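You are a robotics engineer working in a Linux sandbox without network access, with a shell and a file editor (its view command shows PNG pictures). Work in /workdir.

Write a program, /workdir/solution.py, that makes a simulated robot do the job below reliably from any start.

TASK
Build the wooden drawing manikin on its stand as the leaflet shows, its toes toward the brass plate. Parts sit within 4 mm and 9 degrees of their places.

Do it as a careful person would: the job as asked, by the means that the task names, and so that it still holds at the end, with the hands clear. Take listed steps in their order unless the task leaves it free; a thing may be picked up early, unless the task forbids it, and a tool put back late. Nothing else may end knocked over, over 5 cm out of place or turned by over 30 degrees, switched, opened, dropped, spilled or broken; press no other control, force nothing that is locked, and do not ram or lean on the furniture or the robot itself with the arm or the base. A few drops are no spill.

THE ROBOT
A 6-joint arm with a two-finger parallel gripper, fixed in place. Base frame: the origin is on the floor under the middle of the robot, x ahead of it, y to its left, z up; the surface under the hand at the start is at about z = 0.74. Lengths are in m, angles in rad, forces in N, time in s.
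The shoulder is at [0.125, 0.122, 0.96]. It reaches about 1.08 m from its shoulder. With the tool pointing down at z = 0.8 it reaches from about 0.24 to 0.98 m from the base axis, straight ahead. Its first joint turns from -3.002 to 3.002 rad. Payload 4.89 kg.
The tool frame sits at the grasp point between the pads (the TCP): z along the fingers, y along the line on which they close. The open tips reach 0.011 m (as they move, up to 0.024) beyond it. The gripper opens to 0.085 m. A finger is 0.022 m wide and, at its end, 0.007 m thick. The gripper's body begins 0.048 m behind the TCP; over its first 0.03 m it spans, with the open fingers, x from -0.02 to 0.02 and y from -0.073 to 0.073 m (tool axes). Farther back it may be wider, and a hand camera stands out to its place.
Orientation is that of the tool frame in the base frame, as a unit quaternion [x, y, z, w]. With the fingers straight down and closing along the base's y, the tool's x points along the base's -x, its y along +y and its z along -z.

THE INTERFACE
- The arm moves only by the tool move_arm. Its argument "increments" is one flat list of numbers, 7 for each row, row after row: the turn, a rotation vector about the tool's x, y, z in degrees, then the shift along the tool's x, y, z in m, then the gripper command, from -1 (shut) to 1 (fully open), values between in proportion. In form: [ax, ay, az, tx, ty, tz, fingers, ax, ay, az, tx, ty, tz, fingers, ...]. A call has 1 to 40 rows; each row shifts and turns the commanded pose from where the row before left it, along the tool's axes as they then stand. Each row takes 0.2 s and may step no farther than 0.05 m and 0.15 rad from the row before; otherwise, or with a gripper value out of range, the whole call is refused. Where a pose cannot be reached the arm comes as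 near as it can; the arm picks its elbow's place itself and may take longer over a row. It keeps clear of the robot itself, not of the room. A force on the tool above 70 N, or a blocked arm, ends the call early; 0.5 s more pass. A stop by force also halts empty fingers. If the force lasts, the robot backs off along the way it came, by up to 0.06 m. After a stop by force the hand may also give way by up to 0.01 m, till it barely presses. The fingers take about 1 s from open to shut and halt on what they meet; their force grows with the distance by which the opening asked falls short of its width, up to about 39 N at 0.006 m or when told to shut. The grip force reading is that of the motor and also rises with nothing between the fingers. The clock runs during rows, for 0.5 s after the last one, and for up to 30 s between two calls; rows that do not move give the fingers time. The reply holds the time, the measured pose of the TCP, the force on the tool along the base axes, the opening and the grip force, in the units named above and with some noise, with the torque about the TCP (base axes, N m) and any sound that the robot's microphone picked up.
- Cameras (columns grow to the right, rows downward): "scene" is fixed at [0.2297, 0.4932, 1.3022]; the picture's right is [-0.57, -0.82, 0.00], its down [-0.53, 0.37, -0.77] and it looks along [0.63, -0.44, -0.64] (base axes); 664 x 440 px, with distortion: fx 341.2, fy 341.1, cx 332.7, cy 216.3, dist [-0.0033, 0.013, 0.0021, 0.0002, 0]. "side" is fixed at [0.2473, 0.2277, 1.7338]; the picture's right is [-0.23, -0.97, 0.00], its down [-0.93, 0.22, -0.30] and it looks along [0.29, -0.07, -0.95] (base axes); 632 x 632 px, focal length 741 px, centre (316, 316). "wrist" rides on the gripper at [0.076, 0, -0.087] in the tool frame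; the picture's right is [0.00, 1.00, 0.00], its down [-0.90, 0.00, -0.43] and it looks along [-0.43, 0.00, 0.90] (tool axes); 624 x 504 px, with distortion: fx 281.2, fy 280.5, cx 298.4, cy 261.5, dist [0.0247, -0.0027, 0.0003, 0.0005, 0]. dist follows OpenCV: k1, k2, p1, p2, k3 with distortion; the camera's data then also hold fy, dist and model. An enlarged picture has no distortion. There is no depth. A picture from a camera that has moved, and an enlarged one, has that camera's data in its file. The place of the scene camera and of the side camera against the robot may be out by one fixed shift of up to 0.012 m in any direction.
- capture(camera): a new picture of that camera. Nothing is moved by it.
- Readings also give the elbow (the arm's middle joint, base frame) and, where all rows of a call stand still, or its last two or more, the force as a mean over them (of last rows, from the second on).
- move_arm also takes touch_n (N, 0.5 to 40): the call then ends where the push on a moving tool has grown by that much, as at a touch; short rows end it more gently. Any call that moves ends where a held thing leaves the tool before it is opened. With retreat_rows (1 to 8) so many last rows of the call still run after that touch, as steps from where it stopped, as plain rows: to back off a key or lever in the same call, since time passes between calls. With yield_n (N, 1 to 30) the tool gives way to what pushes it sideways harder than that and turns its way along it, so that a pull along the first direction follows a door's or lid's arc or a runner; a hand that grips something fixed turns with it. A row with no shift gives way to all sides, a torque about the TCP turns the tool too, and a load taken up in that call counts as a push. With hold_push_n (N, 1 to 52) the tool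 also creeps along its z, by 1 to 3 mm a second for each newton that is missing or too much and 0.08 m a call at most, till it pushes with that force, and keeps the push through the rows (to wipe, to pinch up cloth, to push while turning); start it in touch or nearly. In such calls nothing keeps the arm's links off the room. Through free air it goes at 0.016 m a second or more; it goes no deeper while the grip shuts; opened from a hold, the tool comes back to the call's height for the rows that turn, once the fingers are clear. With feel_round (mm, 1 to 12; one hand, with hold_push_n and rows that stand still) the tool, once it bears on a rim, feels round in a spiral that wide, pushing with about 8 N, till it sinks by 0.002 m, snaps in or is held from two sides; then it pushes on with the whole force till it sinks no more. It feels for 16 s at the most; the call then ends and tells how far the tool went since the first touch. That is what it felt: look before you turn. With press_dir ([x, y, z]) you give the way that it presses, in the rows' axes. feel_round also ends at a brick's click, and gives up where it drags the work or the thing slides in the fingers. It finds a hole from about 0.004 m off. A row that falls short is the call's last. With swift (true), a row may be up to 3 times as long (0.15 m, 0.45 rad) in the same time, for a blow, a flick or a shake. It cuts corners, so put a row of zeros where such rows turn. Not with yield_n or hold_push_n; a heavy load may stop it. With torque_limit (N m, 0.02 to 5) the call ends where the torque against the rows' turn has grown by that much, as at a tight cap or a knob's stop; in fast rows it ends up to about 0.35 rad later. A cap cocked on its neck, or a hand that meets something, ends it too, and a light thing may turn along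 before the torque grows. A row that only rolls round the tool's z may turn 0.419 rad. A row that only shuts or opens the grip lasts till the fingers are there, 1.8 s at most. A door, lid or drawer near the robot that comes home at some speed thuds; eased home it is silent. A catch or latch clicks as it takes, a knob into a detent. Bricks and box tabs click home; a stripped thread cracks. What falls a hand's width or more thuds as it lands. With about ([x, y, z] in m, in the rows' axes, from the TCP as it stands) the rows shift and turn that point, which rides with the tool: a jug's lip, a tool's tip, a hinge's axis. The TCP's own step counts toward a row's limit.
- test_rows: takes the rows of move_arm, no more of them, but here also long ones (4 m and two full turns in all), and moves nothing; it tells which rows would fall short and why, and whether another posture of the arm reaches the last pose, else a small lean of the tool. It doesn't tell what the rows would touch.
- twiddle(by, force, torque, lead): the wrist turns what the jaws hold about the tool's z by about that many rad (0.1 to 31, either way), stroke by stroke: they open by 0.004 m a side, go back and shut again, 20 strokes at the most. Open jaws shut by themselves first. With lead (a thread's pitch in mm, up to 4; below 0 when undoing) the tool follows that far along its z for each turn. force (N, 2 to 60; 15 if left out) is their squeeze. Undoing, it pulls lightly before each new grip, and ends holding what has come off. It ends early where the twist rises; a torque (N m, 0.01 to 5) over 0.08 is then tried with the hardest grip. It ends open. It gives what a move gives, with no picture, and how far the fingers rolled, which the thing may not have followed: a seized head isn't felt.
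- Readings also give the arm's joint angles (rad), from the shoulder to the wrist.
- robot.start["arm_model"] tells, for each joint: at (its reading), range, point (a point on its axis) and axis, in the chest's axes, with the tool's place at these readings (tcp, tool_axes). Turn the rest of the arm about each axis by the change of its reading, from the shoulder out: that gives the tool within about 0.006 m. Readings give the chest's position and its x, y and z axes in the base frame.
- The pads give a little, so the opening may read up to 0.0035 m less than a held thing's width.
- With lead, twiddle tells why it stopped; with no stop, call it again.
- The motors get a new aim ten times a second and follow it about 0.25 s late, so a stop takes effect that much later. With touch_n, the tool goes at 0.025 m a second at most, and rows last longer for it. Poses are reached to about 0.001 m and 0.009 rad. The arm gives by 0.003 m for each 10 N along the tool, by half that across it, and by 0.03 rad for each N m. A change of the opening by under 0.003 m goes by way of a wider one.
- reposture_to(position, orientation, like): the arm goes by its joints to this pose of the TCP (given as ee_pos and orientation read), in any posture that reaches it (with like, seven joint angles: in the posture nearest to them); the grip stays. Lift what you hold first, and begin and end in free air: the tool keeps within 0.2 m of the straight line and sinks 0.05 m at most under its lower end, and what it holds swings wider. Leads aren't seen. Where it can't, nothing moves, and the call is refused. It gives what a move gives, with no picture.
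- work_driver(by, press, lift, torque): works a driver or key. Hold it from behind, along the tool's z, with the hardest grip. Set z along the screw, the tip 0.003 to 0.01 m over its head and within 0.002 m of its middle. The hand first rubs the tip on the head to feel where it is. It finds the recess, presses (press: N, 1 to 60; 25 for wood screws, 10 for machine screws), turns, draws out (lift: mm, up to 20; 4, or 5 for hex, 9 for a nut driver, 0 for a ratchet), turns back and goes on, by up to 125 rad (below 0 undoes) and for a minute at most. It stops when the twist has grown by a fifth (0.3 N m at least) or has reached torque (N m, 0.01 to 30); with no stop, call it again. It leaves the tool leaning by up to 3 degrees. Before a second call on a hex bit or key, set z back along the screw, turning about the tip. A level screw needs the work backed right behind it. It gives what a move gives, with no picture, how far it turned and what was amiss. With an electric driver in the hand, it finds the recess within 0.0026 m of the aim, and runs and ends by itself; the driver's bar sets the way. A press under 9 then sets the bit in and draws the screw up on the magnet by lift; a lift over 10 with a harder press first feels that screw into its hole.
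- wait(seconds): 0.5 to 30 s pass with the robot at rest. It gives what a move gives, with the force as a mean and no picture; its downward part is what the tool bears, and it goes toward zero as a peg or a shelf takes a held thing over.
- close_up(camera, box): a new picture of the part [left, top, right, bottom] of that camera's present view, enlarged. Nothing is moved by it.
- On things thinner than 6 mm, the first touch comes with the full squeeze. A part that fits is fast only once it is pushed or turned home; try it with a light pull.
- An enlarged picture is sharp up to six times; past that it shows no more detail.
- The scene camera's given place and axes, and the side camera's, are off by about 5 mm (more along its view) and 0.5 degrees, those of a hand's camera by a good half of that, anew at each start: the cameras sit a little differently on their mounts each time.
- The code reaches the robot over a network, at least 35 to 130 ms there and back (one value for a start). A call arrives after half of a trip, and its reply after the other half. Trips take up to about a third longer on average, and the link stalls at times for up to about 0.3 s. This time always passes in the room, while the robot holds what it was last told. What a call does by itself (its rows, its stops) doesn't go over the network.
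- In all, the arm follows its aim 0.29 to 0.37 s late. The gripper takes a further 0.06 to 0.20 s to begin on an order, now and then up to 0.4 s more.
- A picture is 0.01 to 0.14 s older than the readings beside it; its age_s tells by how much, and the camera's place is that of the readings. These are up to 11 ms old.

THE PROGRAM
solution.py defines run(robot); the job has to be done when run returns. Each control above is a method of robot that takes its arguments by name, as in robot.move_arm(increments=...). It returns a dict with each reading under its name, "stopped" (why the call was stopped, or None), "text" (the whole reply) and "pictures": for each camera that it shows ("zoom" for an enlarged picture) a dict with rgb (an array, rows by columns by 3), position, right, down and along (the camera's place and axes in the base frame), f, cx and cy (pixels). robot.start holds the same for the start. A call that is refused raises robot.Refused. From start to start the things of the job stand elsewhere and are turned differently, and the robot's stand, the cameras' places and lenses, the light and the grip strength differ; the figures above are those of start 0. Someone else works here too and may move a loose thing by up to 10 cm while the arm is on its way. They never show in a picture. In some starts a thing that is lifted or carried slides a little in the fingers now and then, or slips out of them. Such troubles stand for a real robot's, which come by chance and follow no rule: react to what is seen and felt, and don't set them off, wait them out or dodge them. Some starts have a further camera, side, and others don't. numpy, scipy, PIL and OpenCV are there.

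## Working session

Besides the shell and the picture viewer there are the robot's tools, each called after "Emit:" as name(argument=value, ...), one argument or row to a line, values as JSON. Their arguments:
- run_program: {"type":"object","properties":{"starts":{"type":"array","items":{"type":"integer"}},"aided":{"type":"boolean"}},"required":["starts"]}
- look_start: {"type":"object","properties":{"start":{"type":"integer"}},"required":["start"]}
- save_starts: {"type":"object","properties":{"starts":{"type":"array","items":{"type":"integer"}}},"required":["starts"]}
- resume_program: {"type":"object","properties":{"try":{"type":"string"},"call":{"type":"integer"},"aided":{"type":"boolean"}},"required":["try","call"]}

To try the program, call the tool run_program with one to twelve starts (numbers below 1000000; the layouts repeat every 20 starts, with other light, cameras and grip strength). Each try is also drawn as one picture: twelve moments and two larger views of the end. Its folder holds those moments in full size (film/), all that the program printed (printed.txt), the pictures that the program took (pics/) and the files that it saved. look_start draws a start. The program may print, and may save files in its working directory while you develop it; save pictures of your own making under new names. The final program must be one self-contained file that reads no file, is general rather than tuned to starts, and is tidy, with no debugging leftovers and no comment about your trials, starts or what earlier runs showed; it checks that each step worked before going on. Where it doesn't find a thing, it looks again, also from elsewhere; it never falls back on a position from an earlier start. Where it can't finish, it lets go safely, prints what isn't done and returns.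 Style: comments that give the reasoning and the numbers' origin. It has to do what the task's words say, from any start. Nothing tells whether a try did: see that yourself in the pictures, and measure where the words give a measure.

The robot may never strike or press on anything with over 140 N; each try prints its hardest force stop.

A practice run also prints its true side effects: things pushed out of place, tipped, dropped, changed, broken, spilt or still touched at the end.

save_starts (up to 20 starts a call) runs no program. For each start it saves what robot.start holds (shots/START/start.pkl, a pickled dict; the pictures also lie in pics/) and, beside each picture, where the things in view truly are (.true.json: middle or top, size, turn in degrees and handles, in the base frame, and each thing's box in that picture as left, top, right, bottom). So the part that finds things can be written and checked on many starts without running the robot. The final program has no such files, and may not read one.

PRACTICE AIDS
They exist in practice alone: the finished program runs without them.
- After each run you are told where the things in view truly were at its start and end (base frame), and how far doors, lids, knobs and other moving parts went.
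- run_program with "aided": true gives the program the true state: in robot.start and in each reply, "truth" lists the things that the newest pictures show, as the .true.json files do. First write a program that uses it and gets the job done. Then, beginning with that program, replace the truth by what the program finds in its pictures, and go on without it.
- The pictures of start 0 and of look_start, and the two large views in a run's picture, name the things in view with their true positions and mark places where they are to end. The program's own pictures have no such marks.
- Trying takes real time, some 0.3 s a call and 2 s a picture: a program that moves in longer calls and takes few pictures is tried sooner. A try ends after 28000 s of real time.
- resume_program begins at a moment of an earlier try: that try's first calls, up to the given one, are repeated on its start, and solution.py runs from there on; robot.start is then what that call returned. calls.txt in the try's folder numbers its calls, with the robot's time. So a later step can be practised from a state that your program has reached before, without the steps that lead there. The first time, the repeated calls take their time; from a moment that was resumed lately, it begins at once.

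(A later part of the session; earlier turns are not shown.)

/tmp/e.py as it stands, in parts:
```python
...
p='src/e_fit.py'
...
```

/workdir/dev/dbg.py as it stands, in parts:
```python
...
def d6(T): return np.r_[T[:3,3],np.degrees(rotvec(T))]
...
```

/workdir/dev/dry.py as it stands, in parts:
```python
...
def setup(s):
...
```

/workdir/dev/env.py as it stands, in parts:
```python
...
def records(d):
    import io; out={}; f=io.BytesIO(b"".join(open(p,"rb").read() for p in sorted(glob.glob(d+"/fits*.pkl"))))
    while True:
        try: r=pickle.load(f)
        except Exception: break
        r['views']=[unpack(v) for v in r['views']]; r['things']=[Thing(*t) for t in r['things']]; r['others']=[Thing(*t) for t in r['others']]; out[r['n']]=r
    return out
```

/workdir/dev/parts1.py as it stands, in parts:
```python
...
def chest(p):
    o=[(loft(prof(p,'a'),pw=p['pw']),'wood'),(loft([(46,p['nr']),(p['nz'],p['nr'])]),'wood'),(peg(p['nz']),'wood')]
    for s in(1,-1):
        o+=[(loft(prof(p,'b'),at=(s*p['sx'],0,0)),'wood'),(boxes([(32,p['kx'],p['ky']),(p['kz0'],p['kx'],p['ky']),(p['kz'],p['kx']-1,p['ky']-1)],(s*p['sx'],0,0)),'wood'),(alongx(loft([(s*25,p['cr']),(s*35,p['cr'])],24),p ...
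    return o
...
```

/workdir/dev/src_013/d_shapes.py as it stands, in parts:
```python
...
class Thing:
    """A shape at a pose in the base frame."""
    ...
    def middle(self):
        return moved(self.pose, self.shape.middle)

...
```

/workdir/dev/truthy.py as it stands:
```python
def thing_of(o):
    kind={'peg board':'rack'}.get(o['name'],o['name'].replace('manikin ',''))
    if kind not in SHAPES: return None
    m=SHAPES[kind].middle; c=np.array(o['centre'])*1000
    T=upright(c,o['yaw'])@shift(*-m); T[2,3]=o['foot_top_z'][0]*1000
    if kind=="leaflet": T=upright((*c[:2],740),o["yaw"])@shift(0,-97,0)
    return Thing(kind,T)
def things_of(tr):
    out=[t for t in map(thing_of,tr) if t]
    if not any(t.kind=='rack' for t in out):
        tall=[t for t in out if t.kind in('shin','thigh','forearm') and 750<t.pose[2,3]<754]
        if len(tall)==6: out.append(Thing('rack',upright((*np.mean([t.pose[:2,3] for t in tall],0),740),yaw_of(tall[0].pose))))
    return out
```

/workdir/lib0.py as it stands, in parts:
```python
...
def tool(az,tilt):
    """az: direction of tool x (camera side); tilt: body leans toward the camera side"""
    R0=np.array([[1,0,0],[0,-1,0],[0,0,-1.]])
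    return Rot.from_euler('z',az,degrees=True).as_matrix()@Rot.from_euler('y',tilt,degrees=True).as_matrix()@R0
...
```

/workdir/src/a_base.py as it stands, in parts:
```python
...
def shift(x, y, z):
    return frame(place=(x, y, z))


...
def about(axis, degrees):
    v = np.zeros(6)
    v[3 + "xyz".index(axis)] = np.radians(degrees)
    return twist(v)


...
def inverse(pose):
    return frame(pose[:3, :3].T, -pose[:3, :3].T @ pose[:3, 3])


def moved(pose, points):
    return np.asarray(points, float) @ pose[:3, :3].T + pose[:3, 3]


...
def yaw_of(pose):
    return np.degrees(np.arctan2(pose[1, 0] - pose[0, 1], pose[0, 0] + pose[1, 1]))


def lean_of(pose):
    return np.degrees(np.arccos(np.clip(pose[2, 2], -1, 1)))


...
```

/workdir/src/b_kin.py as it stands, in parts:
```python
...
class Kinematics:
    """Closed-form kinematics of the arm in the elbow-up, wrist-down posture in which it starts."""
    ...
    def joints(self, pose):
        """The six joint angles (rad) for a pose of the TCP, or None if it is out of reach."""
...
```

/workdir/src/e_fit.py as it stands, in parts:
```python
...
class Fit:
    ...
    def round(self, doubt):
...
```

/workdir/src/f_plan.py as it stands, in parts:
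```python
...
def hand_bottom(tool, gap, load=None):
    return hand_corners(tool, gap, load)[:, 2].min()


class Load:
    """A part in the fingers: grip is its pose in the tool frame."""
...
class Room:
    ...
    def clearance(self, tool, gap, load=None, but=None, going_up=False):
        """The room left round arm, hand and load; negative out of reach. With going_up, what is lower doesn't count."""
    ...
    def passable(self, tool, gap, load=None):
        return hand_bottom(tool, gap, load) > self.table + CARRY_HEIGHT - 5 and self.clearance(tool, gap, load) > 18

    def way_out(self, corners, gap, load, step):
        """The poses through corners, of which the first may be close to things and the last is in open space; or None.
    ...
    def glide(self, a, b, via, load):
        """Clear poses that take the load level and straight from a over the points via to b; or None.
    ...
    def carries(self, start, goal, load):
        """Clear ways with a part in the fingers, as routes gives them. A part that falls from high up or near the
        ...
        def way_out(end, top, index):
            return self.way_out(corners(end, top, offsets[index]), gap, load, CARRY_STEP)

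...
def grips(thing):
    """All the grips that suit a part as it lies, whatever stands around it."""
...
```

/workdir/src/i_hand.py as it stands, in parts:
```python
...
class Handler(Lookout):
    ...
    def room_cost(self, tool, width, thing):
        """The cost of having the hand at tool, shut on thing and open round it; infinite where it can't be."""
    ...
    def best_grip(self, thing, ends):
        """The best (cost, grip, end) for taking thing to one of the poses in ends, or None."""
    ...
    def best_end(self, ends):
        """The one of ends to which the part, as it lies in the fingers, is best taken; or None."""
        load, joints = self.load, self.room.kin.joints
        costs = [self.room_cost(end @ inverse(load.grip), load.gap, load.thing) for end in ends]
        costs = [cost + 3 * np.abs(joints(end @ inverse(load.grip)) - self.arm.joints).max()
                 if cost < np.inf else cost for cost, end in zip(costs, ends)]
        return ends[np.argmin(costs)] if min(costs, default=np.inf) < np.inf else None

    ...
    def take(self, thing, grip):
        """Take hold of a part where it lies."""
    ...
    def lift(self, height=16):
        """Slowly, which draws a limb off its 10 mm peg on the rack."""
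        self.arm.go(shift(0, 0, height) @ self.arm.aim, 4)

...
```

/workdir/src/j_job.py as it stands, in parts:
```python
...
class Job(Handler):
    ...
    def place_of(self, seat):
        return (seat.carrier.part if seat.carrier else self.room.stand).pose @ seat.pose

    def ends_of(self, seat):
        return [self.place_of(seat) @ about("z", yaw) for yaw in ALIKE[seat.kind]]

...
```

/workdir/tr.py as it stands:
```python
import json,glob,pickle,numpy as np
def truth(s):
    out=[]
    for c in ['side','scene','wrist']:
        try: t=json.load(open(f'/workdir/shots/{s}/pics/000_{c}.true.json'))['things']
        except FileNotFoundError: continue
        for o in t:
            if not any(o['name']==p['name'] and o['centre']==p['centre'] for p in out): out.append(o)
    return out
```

```bash
cd /workdir; tail -12 dev/dry.py; cat dev/env.py dev/lg.sh dev/sub.py; for r in 17 12 3; do grep VERDICT runs/018_start$r/log.txt | sed 's/.*VERDICT//' | tr '\n' ';'; echo; done
```

```text
        if seat.part: return True
    t=j.load.thing if j.load else next(t for t in j.loose if t.kind==seat.kind); j.load=None
    t.pose=j.place_of(seat)@seat.sag; seat.part=t; j.room.built.append(t); j.arm.aim=j.arm.pose=about('z',15)@shift(540,0,1130)@pointing(180,0)
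    return False
if __name__=='__main__':
  for s in map(int,sys.argv[1:]):
    j=setup(s); t0=time.time(); tops=[]; j.order_legs()
    for seat in j.seats:
        j.hi=[]; fill(j,seat); tops.append(round(max(j.hi or [0])-(j.place_of(seat)[2,3]-740+seat.plunge+15)))
        if seat.kind in('foot','thigh','head'): j.side_views([seat.part])
    j.side_views([q.part for q in j.seats if q.kind in('head','forearm')])
    print(s,j.bad,'stand views',len(j.view_stand())//2,'over hover',tops,'move s',round(j.rows*.2),'carry',round(j.carry*.2),'cpu',round(time.time()-t0),flush=True)
import glob,pickle,time,sys
sys.path.insert(0,'/workdir')
for f in sorted(glob.glob('/workdir/src/[a-y]_*.py')): exec(compile(open(f).read(),f,'exec'))
from sheet import sheet
np.set_printoptions(precision=2,suppress=True,linewidth=170)
def overlay(view,mount,things,others=(),scale=1):
    im=view.rgb[...,::-1].copy()
    if scale!=1: im=cv2.resize(im,None,fx=scale,fy=scale,interpolation=cv2.INTER_CUBIC)
    at=outline(view,view.tool@mount,posed(things),posed(others),4)[1]
    for u in (at+.5)*scale-.5: cv2.circle(im,(int(round(u[0])),int(round(u[1]))),1,(255,0,0),-1)
    return im
def d6(T): return np.r_[T[:3,3],np.degrees(rotvec(T))]
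def unpack(v): return View(dict(v,rgb=cv2.imdecode(v['rgb'],1)),v['tool'],v['gap'])
def records(d):
    import io; out={}; f=io.BytesIO(b"".join(open(p,"rb").read() for p in sorted(glob.glob(d+"/fits*.pkl"))))
    while True:
        try: r=pickle.load(f)
        except Exception: break
        r['views']=[unpack(v) for v in r['views']]; r['things']=[Thing(*t) for t in r['things']]; r['others']=[Thing(*t) for t in r['others']]; out[r['n']]=r
    return out
#!/bin/bash
# usage: lg.sh RUN [from-line-regex] ; coarse log
grep -v "^\[[0-9]* #[0-9]*\]        " $1/log.txt | sed -n "/${2:-.}/,\$p" | sed 's/  */ /g; s/\[ /[/g' | cut -c1-${3:-170}
def sub(path,a,b,n=1):
    s=open(path).read(); assert a in s,(path,a); open(path,'w').write(s.replace(a,b,n))
def between(path,a,b,new):
    s=open(path).read(); i=s.index(a); k=s.index(b,i) if b else len(s); open(path,'w').write(s[:i]+new+s[k:])
 foot [ 0.2  0.3 -0. ] 0.0; foot [ 0.2  0.1 -0. ] 0.0; shin [ 0.4 -0.   0. ] ; shin [0.4 0.2 0. ] ; thigh [0.4 0.2 0. ] ; thigh [ 0.4 -0.   0. ] ; pelvis [ 0.   0.4 -0. ] 0.0; waist ball [ 0.8 -0.2 -0. ] 0.0; chest [ 0.   0.4 -0.6] 0.0; head [ 0.8 -0.2 -1.1] ; upper arm [-0.1  0.5 -1.4] 0.0; upper arm [ 1.6  0.5 -1.4] 0.0; forearm [-2.   1.  -3.1] 1.0; forearm [ 3.3  1.4 -3.1] 0.0;
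 foot [-0.1  0.6 -0. ] 0.0; foot [-0.1 -0.1 -0. ] 0.0; shin [-0.5  0.5  0. ] ; shin [0.2 0.3 0. ] ; thigh [-0.5  0.5  0. ] ; thigh [0.2 0.3 0. ] ; pelvis [-0.1  0.4 -0. ] 0.0; waist ball [-0.1  0.4 -0. ] 0.0; chest [-0.1  0.4 -0.6] 0.0; head [-0.1  0.4 -1.1] ; upper arm [-0.9 -0.1 -1.4] 0.0; upper arm [ 0.5 -0.5 -1.4] 0.0; forearm [-2.7  0.3 -3.1] 1.0; forearm [ 2.4  0.5 -3.1] 1.0;
 foot [ 0.2  0.3 -0. ] 1.0; foot [ 0.3  0.2 -0. ] 1.0; shin [0.4 0.1 0. ] ; shin [-0.1  0.6  0. ] ; thigh [0.4 0.1 0. ] ; thigh [-0.9 -0.   0. ] ; pelvis [-0.6  0.4 -0. ] 0.0; waist ball [ 0.1 -0.3 -0. ] 0.0; chest [ 0.1 -0.3 -0.6] 0.0; head [ 0.1 -0.3 -1.1] ; upper arm [-0.4  0.1 -1.4] 0.0; upper arm [ 1.3 -0.1 -1.4] 0.0; forearm [-2.1 -0.1 -3.1] -1.0; forearm [ 2.3 -0.6 -3.1] -1.0;
```

```bash
cd /workdir; for r in 17 12 3 16; do echo == $r; sed -n '/===== forearm/,$p' runs/018_start$r/log.txt | grep -E 'feel|rest|insert|HOME|home|take f|go ' | cut -c1-120 | head -32; done
```

```text
== 17
[1221 #413] take forearm [ 802. -162.  785.] lean 0 cost 0 w 14.9 pitch 0 com [0. 0. 0.]
[1236 #420] fit109 take forearm [ 0.33  0.55 -0.01  0.    0.   -0.34] match 0.92 168 T [-0.1 -0.1 -0.8] yaw 0.5
[1280 #433]        feel [ 0.79  0.13 12.83] F [ 0.1  -0.12 -0.27]  
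[1293 #434]        feel [ 0.71  0.59 -2.31] F [-0.36  0.23  0.55] TOUCH 
[1293 #434] insert -> True calls 2 [ 0.56  0.59 -2.35]
[1297 #435]        fingers let_go place gap 23.0 F [0.0, 0.3, 0.1] z 1.015  
[1301 #437] home forearm [ 0.5 -0.7 -0.4 -0.4  1.  -0.4]
[1320 #441] take forearm [ 837. -113.  785.] lean 0 cost 2 w 14.9 pitch 10 com [2. 0. 2.]
[1340 #446] fit117 take forearm [ 0.25  0.75 -0.    0.    0.   -0.21] match 0.95 148 T [-0.8 -0.4 -0.8] yaw 0.4
[1423 #462]        feel [ 0.57  0.36 12.92] F [-0.16  0.39 -0.09]  
[1434 #463]        feel [ 0.26 -0.68 -1.33] F [-1.23  0.23  0.84] TOUCH 
[1434 #463] insert -> True calls 2 [-0.17  0.68 -1.34]
[1440 #464]        fingers let_go place gap 23.6 F [-0.3, -0.3, -0.6] z 1.0176  
[1446 #466] home forearm [-0.5 -0.1 -0.3  0.8  0.6  1.6]
[1564 #507] home head [-0.8  0.1 -0.5  0.1  0.3  0.5]
[1565 #507] home forearm [-0.8  0.5  0.3  0.5  0.1 -0.1]
[1567 #507] home forearm [-0.4  0.6  0.1  0.7 -0.1  1.5]
== 12
[1351 #462] take forearm [840. -25. 785.] lean 0 cost 0 w 14.9 pitch 0 com [0. 0. 0.]
[1374 #469] fit124 take forearm [ 0.38  0.33 -0.    0.    0.   -0.99] match 0.92 169 T [-0.2 -0.3 -0.6] yaw 1.1
[1454 #482]        feel [ 0.57 -0.28 12.37] F [0.17 0.37 0.18]  
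[1471 #483]        feel [ 0.53 -0.19 -2.16] F [-0.37  0.28 -0.17]  
[1471 #483] insert -> True calls 2 [-0.38  0.19 -2.19]
[1477 #484]        fingers let_go place gap 23.0 F [0.0, -0.5, -0.4] z 1.0139  
[1484 #486] home forearm [-0.4  0.2 -0.2  0.1  0.3  0.1]
[1499 #490] take forearm [793. -62. 785.] lean 0 cost 2 w 14.9 pitch 10 com [2. 0. 2.]
[1524 #497] fit134 take forearm [-0.1   0.02 -0.    0.    0.   -1.23] match 0.97 145 T [ 0.2 -0.1 -0.6] yaw 1.3
[1617 #510]        feel [ 0.26  0.28 12.75] F [-0.02  0.09  0.05]  
[1632 #511]        feel [ 0.4   0.27 -1.57] F [ 0.04 -0.96  0.71] TOUCH 
[1632 #511] insert -> True calls 2 [ 0.3   0.27 -1.59]
[1637 #512]        fingers let_go place gap 23.1 F [0.5, 0.4, -0.6] z 1.0172  
[1643 #514] home forearm [ 0.1 -0.1 -0.9 -0.1  0.5 -0.2]
[1745 #555] home head [-0.3  0.1 -1.   0.7  0.8 -1.1]
[1746 #555] home forearm [-0.7  0.1 -0.4 -0.1  0.3  2.2]
[1747 #555] home forearm [ 0.2  0.5 -0.6  0.  -0.1 -0.2]
== 3
[1395 #459] take forearm [ 601. -122.  784.] lean 0 cost 0 w 14.9 pitch 0 com [0. 0. 0.]
[1424 #466] fit121 take forearm [ 1.01 -0.5  -0.    0.    0.   -1.19] match 0.95 165 T [-0.8  0.2 -0.4] yaw 1.2
[1756 #480]   ! <genexpr> follow feel gap 14.2 F [0.1, -1.0, 1.0] z 0.7658 TOUCH 
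[1759 #481]        fingers let_go set_down gap 23.1 F [-1.0, -0.5, -0.2] z 0.7658  
[1813 #496] take forearm [ 543. -137.  784.] lean 0 cost 0 w 14.9 pitch 0 com [0. 0. 0.]
[1844 #503] fit132 take forearm [ 0.92 -0.15 -0.    0.    0.    0.54] match 0.94 163 T [-0.7  0.5 -0.4] yaw -0.5
[1909 #516]        feel [ 0.16 -0.04 12.08] F [-0.13 -0.24 -0.22]  
[1919 #517]        feel [0.13 0.52 8.07] F [-0.35  0.22  0.4 ] TOUCH 
[1935 #518]        rest [-0.07  0.86  8.36] F [0.74 0.26 0.05]  
[1968 #520]        feel [0.06 0.79 7.47] F [0.08 0.21 0.4 ] TOUCH 
[1980 #521]        rest [0.13 0.86 7.47] F [ 0.09  0.1  -0.11]  
[1987 #522]        go [ 0.13  0.93 12.98] F [-0.16 -0.02 -0.23]  
[1987 #522] insert -> False calls 7 [ 0.99  0.9  12.95]
[2043 #534]        feel [ 0.4  -0.44 13.76] F [ 0.24  0.15 -0.29]  
[2055 #535]        feel [ 0.17 -0.65  7.34] F [ 0.21 -0.08  0.2 ] TOUCH 
[2071 #536]        rest [-0.19 -0.75  7.81] F [1.52 0.11 0.78]  
[2098 #538]        feel [ 0.61 -0.23  7.16] F [0.45 0.84 0.6 ] TOUCH 
[2112 #539]        rest [ 0.6  -0.23  7.26] F [0.08 0.25 0.18]  
[2120 #540]        go [ 0.51 -0.3  12.07] F [ 0.18 -0.03  0.06]  
[2123 #541]        feel [-1.9  -0.07 13.22] F [ 0.17 -0.    0.11]  
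[2136 #542]        feel [-1.55  0.14  6.63] F [-0.42  0.29 -0.5 ] TOUCH 
[2147 #543]        rest [-1.55  0.14  6.63] F [-0.07  0.16  0.28]  
[2156 #544]        go [-1.73  0.07 12.83] F [-0.24  0.42 -0.02]  
[2159 #545]        feel [ 1.14 -0.   12.82] F [0.18 0.19 0.03]  
[2179 #546]        feel [ 1.07 -0.15 -1.72] F [ 1.26 -0.6  -0.2 ] TOUCH 
[2179 #546] insert -> True calls 13 [ 0.96 -0.17 -1.78]
[2186 #547]        fingers let_go place gap 23.1 F [0.2, 0.8, 0.6] z 1.0143  
[2191 #549] home forearm [ 0.1  0.4 -0.9  0.4  0.6 -0.8]
[2204 #553] take forearm [ 394. -502.  772.] lean 0 cost 0 w 14.9 pitch 0 com [-0.  0.  0.]
[2226 #560] fit148 take forearm [ 0.49 -0.48 -0.    0.    0.    0.62] match 0.93 164 T [ 0.1  0.6 -0.5] yaw -0.2
[2282 #573]        feel [ 0.28  0.75 12.48] F [ 0.07  0.16 -0.11]  
[2304 #574]        feel [-0.12  0.43 -2.08] F [-0.66 -0.02 -0.08] TOUCH 
== 16
[1469 #469] take forearm [808. -46. 785.] lean 0 cost 6 w 14.9 pitch 20 com [4. 0. 4.]
[1497 #476] fit111 take forearm [ 0.32 -0.46  0.    0.    0.    0.27] match 1.00 122 T [-0.1 -0.1 -0.6] yaw 0.1
[1569 #489]        feel [-1.15 -0.69 13.73] F [ 0.13 -0.35  0.11]  
[1576 #490]        feel [-0.45 -0.92  8.26] F [ 0.39 -0.13 -0.2 ] TOUCH 
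[1584 #491]        rest [-0.72 -0.39  8.44] F [0.45 0.06 0.33]  
[1590 #492]        go [-1.   -0.39 12.63] F [-0.11  0.06 -0.3 ]  
[1590 #492] insert -> False calls 4 [-0.18 -0.4  12.67]
[1651 #504]        feel [ 0.33 -0.72 12.33] F [-0.21 -0.07 -0.31]  
[1658 #505]        feel [ 0.56 -0.18  6.93] F [ 0.88  0.27 -0.5 ] TOUCH 
[1666 #506]        rest [ 0.47 -0.13  6.93] F [ 0.19 -0.2   0.18]  
[1673 #507]        go [-0.29 -0.12 13.09] F [-0.01 -0.24 -0.36]  
[1675 #508]        feel [-2.21 -1.14 12.67] F [ 0.03 -0.28  0.16]  
[1686 #509]        feel [-0.63 -0.6   6.56] F [ 0.38  0.23 -0.2 ] TOUCH 
[1693 #510]        rest [-0.63 -0.6   6.46] F [-0.21  0.14 -0.09]  
[1700 #511]        go [-0.87 -0.64 11.55] F [-0.02 -0.29  0.02]  
[1703 #512]        feel [ 1.96 -0.3  11.43] F [ 0.02 -0.12  0.08]  
[1723 #513]        feel [ 1.92  0.18 -3.1 ] F [-0.71 -0.42 -0.16] TOUCH 
[1723 #513] insert -> True calls 10 [ 1.72  0.19 -3.22]
[1730 #514]        fingers let_go place gap 23.8 F [0.0, 0.6, -0.1] z 1.0172  
[1736 #516] home forearm [-0.1 -0.1  0.3 -0.8  0.4 -1.2]
[1753 #520] take forearm [767. -91. 785.] lean 0 cost 41 w 14.9 pitch 45 com [5. 0. 7.]
[1780 #527] fit127 take forearm [ 0.15  0.13  0.    0.    0.   -0.36] match 1.00 103 T [ 0.1 -0.5 -0.6] yaw 0.7
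[4126 #556]   ! <genexpr> follow feel gap 14.0 F [0.3, -0.8, 0.4] z 0.7816 TOUCH 
[4127 #557]        fingers let_go give_up gap 23.6 F [-0.2, -0.4, -0.3] z 0.7816  
```

```bash
cd /workdir; cat > dev/st.py <<'EOF'
"""restore(run, index) -> a dry Job in the state at the start of that step"""
__name__='x'
src=open('/workdir/dev/dry.py').read()
exec(src[:src.index("if __name__")])
def restore(run,index,layout=0):
    S=pickle.load(open(f'/workdir/runs/{run}/states.pkl','rb'))[index]
    j=setup(layout); room,arm=j.room,j.arm
    arm.kin=room.kin=Kinematics(S['start']); arm.mount=S['mount']; room.table=S['table']
    room.things=[Thing(*t) for t in S['things']]
    room.stand,room.rack,room.leaflet=[next(t for t in room.things if t.kind==k) for k in('stand','rack','leaflet')]
    room.built=[room.stand]
    parts=[room.things[i] for i in S['seats'] if i is not None]
    for seat in j.seats:
        c=[t for t in parts if t.kind==seat.kind and (not seat.carrier or seat.carrier.part) and np.linalg.norm(t.pose[:3,3]-j.place_of(seat)[:3,3])<6]
        if c: seat.part=c[0]; room.built.append(c[0])
    arm.aim=arm.pose=S['aim']; arm.gap=arm.opening=S['opening']; arm.joints=arm.kin.joints(arm.aim)
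    return j
EOF
cat > dev/t20.py <<'EOF'
exec(open('/workdir/dev/st.py').read())
S=pickle.load(open('/workdir/runs/018_start16/states.pkl','rb')); print(len(S))
j=restore('018_start16',13); room,arm=j.room,j.arm
seat=next(s for s in j.seats if not s.part); print(seat.kind, room.stand.middle, yaw_of(room.stand.pose), j.place_of(seat)[:3,3], room.leaflet.pose[:3,3], yaw_of(room.leaflet.pose), arm.kin.chest[:3,3])
t=[t for t in j.loose][0]
c,g,end=j.best_grip(t,j.ends_of(seat)); print(c,g.cost,d6(g.tool))
for gg in sorted(grips(t),key=lambda g:g.cost)[:40]:
    print(round(gg.cost),round(yaw_of(gg.tool@about('x',180))),round(lean_of(gg.tool@about('x',180))),[round(j.room_cost(p@gg.tool,gg.width,t),0) for p in [t.pose]+j.ends_of(seat)],end=' | ')
j.take(t,g); j.lift()
load=j.load
print('clear',room.clearance(arm.aim,load.gap,load,going_up=True),[round(room.clearance(shift(0,0,z)@arm.aim,load.gap,load,going_up=True),1) for z in range(0,200,20)])
print([room.passable(shift(0,0,z)@arm.aim,load.gap,load) for z in range(0,200,20)])
print(moved(inverse(room.leaflet.pose),arm.aim[:3,3]))
EOF
python3 dev/t20.py
```

```text
14
forearm [ 574.3  -177.51  856.59] 32.16477669989424 [ 489.31 -221.06  990.04] [ 522.75 -528.52  740.  ] -135.03824511995074 [ 60.1   0.  960.1]
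68.31896239545485 34.000000000000014 [  10.24    2.75   27.64   18.3  -139.      6.66]
0 180 0 [inf, np.float64(28.0), np.float64(28.0)] | 0 0 0 [inf, np.float64(28.0), np.float64(28.0)] | 2 180 10 [inf, np.float64(28.0), np.float64(28.0)] | 2 180 10 [inf, np.float64(28.0), np.float64(28.0)] | 2 0 10 [inf, np.float64(28.0), np.float64(28.0)] | 2 0 10 [inf, np.float64(28.0), np.float64(28.0)] | 6 180 20 [inf, np.float64(28.0), np.float64(28.0)] | 6 180 20 [inf, np.float64(28.0), np.float64(28.0)] | 6 0 20 [inf, np.float64(28.0), np.float64(28.0)] | 6 0 20 [inf, np.float64(28.0), np.float64(28.0)] | 10 150 0 [inf, np.float64(25.0), np.float64(25.0)] | 10 -30 0 [inf, np.float64(25.0), np.float64(25.0)] | 10 165 0 [inf, np.float64(28.0), np.float64(28.0)] | 10 -15 0 [inf, np.float64(28.0), np.float64(28.0)] | 10 15 0 [inf, np.float64(31.0), np.float64(31.0)] | 10 -150 0 [inf, np.float64(25.0), np.float64(25.0)] | 10 30 0 [inf, np.float64(25.0), np.float64(25.0)] | 10 -165 0 [inf, np.float64(31.0), np.float64(31.0)] | 12 150 10 [inf, np.float64(26.0), np.float64(26.0)] | 12 150 10 [inf, np.float64(26.0), np.float64(26.0)] | 12 -30 10 [inf, np.float64(26.0), np.float64(26.0)] | 12 -30 10 [inf, np.float64(26.0), np.float64(26.0)] | 12 165 10 [inf, np.float64(28.0), np.float64(28.0)] | 12 165 10 [inf, np.float64(28.0), np.float64(28.0)] | 12 -15 10 [inf, np.float64(28.0), np.float64(28.0)] | 12 -15 10 [inf, np.float64(28.0), np.float64(28.0)] | 12 15 10 [inf, np.float64(28.0), np.float64(28.0)] | 12 15 10 [inf, np.float64(28.0), np.float64(28.0)] | 12 -150 10 [inf, np.float64(25.0), np.float64(26.0)] | 12 -150 10 [inf, np.float64(26.0), np.float64(25.0)] | 12 30 10 [inf, np.float64(26.0), np.float64(25.0)] | 12 30 10 [inf, np.float64(25.0), np.float64(26.0)] | 12 -165 10 [inf, np.float64(28.0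), np.float64(28.0)] | 12 -165 10 [inf, np.float64(28.0), np.float64(28.0)] | 13 180 30 [inf, np.float64(28.0), np.float64(28.0)] | 13 180 30 [inf, np.float64(28.0), np.float64(28.0)] | 13 0 30 [inf, np.float64(28.0), np.float64(28.0)] | 13 0 30 [inf, np.float64(28.0), np.float64(28.0)] | 16 150 20 [inf, np.float64(28.0), np.float64(28.0)] | 16 150 20 [inf, np.float64(28.0), np.float64(28.0)] | clear 11.044525700600566 [np.float64(11.0), np.float64(14.0), np.float64(19.8), np.float64(28.5), 30.0, 30.0, 30.0, 30.0, 30.0, 30.0]
[np.False_, np.False_, np.False_, np.True_, True, True, True, True, True, True]
[-492.27 -140.47   55.74]
```

```bash
cd /workdir; cat >> dev/t20.py <<'EOF'
print()
end=j.best_end(j.ends_of(seat)); goal=end@shift(0,0,25)@inverse(load.grip); start=arm.aim
print('q',arm.kin.joints(start),arm.kin.joints(goal))
b0,b1=[hand_bottom(p,load.gap,load) for p in (start,goal)]; print(b0,b1)
for top in [820,860,920,990,1060,1140,b1]:
    up=shift(0,0,top-b0)@start; dn=shift(0,0,top-b1)@goal
    o=room.way_out([start,up,up],load.gap,load,20); b=room.way_out([goal,dn,dn],load.gap,load,20)
    print(round(top),bool(o),bool(b),arm.kin.joints(up) is not None,arm.kin.joints(dn) is not None,round(room.clearance(up,load.gap,load),1),round(room.clearance(dn,load.gap,load),1), o and b and bool(room.glide(up,dn,[],load)))
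t0=time.time(); w=next(room.carries(start,goal,load),None); print(w and len(w[0]),time.time()-t0)
EOF
python3 dev/t20.py | tail -10; dev/lg.sh runs/018_start16 'fit127' 200 | head -8; grep -n test_rows runs/018_start16/calls.txt | tail -3 | cut -c1-200
```

```text
q [-0.1   0.94  1.16  1.79  2.21 -1.07] [-0.45  0.13  1.76  1.67  2.17 -1.18]
768.0995380850165 1014.434367988231
820 True False True True 24.7 -36.4 None
860 True False True True 30.0 -33.1 None
920 True False True True 30.0 0.0 None
990 True False True True 30.0 0.0 None
1060 True True True True 30.0 30.0 False
1140 True True True True 30.0 30.0 True
1014 True False True True 30.0 15.0 None
23 3.8078761100769043
[1780 #527] fit127 take forearm [0.15 0.13 0. 0. 0. -0.36] match 1.00 103 T [0.1 -0.5 -0.6] yaw 0.7
[1864 #532] TROUBLE in step : there is no clear way
[1864 #532] UNLOAD gap 14.4 [770. -83. 797.]
[1928 #533] SET DOWN [623. -303. 740.] 0 72
[1999 #533] TROUBLE in set_down : there is no clear way
[1999 #533] UNLOAD gap 14.4 [770. -83. 797.]
[2069 #534] SET DOWN [623. -303. 740.] 0 72
[2121 #534] TROUBLE in set_down : there is no clear way
517:517 939.2 s test_rows
521:521 951.9 s test_rows
559:559 1723.2 s test_rows
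```

```bash
cd /workdir; cat > dev/t20.py <<'EOF'
exec(open('/workdir/dev/st.py').read())
j=restore('018_start16',13); room,arm=j.room,j.arm
seat=next(s for s in j.seats if not s.part); t=[t for t in j.loose][0]
for g in grips(t):
    p=t.pose@g.tool
    if abs(g.cost-41)<1.5 and np.linalg.norm(p[:3,3]+(0,0,16)-(770,-83,797))<4:
        load=j.load=Load(t,inverse(g.tool),14.4); start=shift(0,0,16)@p
        print(round(g.cost),d6(g.tool),p[:3,3],arm.kin.joints(p),[round(j.room_cost(q@g.tool,g.width,t),0) for q in [t.pose]+j.ends_of(seat)])
        print('   ',[round(float(room.clearance(shift(0,0,z)@start,load.gap,load,going_up=True)),1) for z in range(-16,300,16)])
        j.load=None
EOF
python3 dev/t20.py | tail -10
```

```text
41 [   8.2     2.2    27.73   17.65 -134.05    7.31] [770.8  -83.14 779.83] [-0.08  0.99  1.13  1.74  2.28 -1.02] [np.float64(0.0), np.float64(28.0), np.float64(56.0)]
    [19.7, 20.2, 22.2, 25.1, 29.9, 30.0, 30.0, 30.0, 30.0, 30.0, 30.0, 30.0, 30.0, 30.0, 30.0, 30.0, 30.0, 30.0, 30.0, 30.0]
41 [  8.2    2.2   27.73 159.83  21.04 -66.2 ] [770.8  -83.14 779.83] [-0.08  0.99  1.13  1.74  2.28  2.12] [np.float64(0.0), np.float64(28.0), np.float64(38.0)]
    [19.7, 20.2, 22.2, 25.1, 29.9, 30.0, 30.0, 30.0, 30.0, 30.0, 30.0, 30.0, 30.0, 30.0, 30.0, 30.0, 30.0, 30.0, 30.0, 30.0]
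41 [   7.35    4.24   27.73   35.16 -131.21   14.56] [768.73 -82.36 779.83] [-0.07  0.92  1.33  2.09  2.34 -1.34] [np.float64(1.0), np.float64(28.0), np.float64(28.0)]
    [15.3, 13.9, 13.5, 13.2, 10.8, 10.1, 12.1, 17.2, 25.2, 30.0, 30.0, 30.0, 30.0, 30.0, 30.0, 30.0, 30.0, 30.0, 30.0, 30.0]
41 [  7.35   4.24  27.73 151.23  40.52 -62.64] [768.73 -82.36 779.83] [-0.07  0.92  1.33  2.09  2.34  1.8 ] [np.float64(1.0), np.float64(28.0), np.float64(28.0)]
    [15.3, 13.9, 13.5, 13.2, 10.8, 10.1, 12.1, 17.2, 25.2, 30.0, 30.0, 30.0, 30.0, 30.0, 30.0, 30.0, 30.0, 30.0, 30.0, 30.0]
```

```bash
cd /workdir; sed -n '/fit121 take/,/SET DOWN/p' runs/018_start3/log.txt | cut -c1-170; cat > dev/t20.py <<'EOF'
exec(open('/workdir/dev/st.py').read())
j=restore('018_start3',12); room,arm=j.room,j.arm
seat=next(s for s in j.seats if not s.part); t=[t for t in j.loose if t.middle[0]>580][0]
R=records('/workdir/runs/018_start3'); r=R[122]; print(r['who'],d6(r['grip']),d6(inverse(r['grip'])))
for grip in (r['grip'],):
  for end in j.ends_of(seat):
    tool=end@inverse(grip); print(arm.kin.joints(tool),arm.kin.joints(shift(0,0,70)@tool),[room.clearance(tool,w,but=t,going_up=True) for w in (14.2,23.2)])
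    for th in room.built[-4:]:
        keep=room.things; room.things=[th]; print('  ',th.kind,room.clearance(tool,14.2,but=t,going_up=True)); room.things=keep
EOF
python3 dev/t20.py
```

```text
[1424 #466] fit121 take forearm [ 1.01 -0.5  -0.    0.    0.   -1.19] match 0.95 165 T [-0.8  0.2 -0.4] yaw 1.2
[1437 #469]        fingers take _ gap 14.2 F [0.4, -0.6, 0.8] z 0.7779  
[1445 #471] TROUBLE in step : the forearm has slid too far in the fingers
[1445 #471] UNLOAD gap 14.2 [ 602. -122.  796.]
[1448 #472] SET DOWN [ 557. -345.  740.] 0 72
slide [   0.76   -0.     25.96   -0.   -180.     -0.  ] [  0.76  -0.    25.96   0.   180.     0.  ]
[-0.99  0.31  1.52  1.77  1.58 -0.21] [-0.99  0.28  1.38  1.6   1.58 -0.21] [np.float64(1.5615405937875384), np.float64(6.366640627692901)]
   chest 30.0
   head 30.0
   upper arm 1.5615405937875384
   upper arm 30.0
[-0.99  0.3   1.53  1.77  1.58  2.94] [-0.99  0.28  1.38  1.6   1.58  2.94] [np.float64(1.6066451894404488), np.float64(8.60000000000005)]
   chest 30.0
   head 30.0
   upper arm 1.6066451894404488
   upper arm 30.0
```

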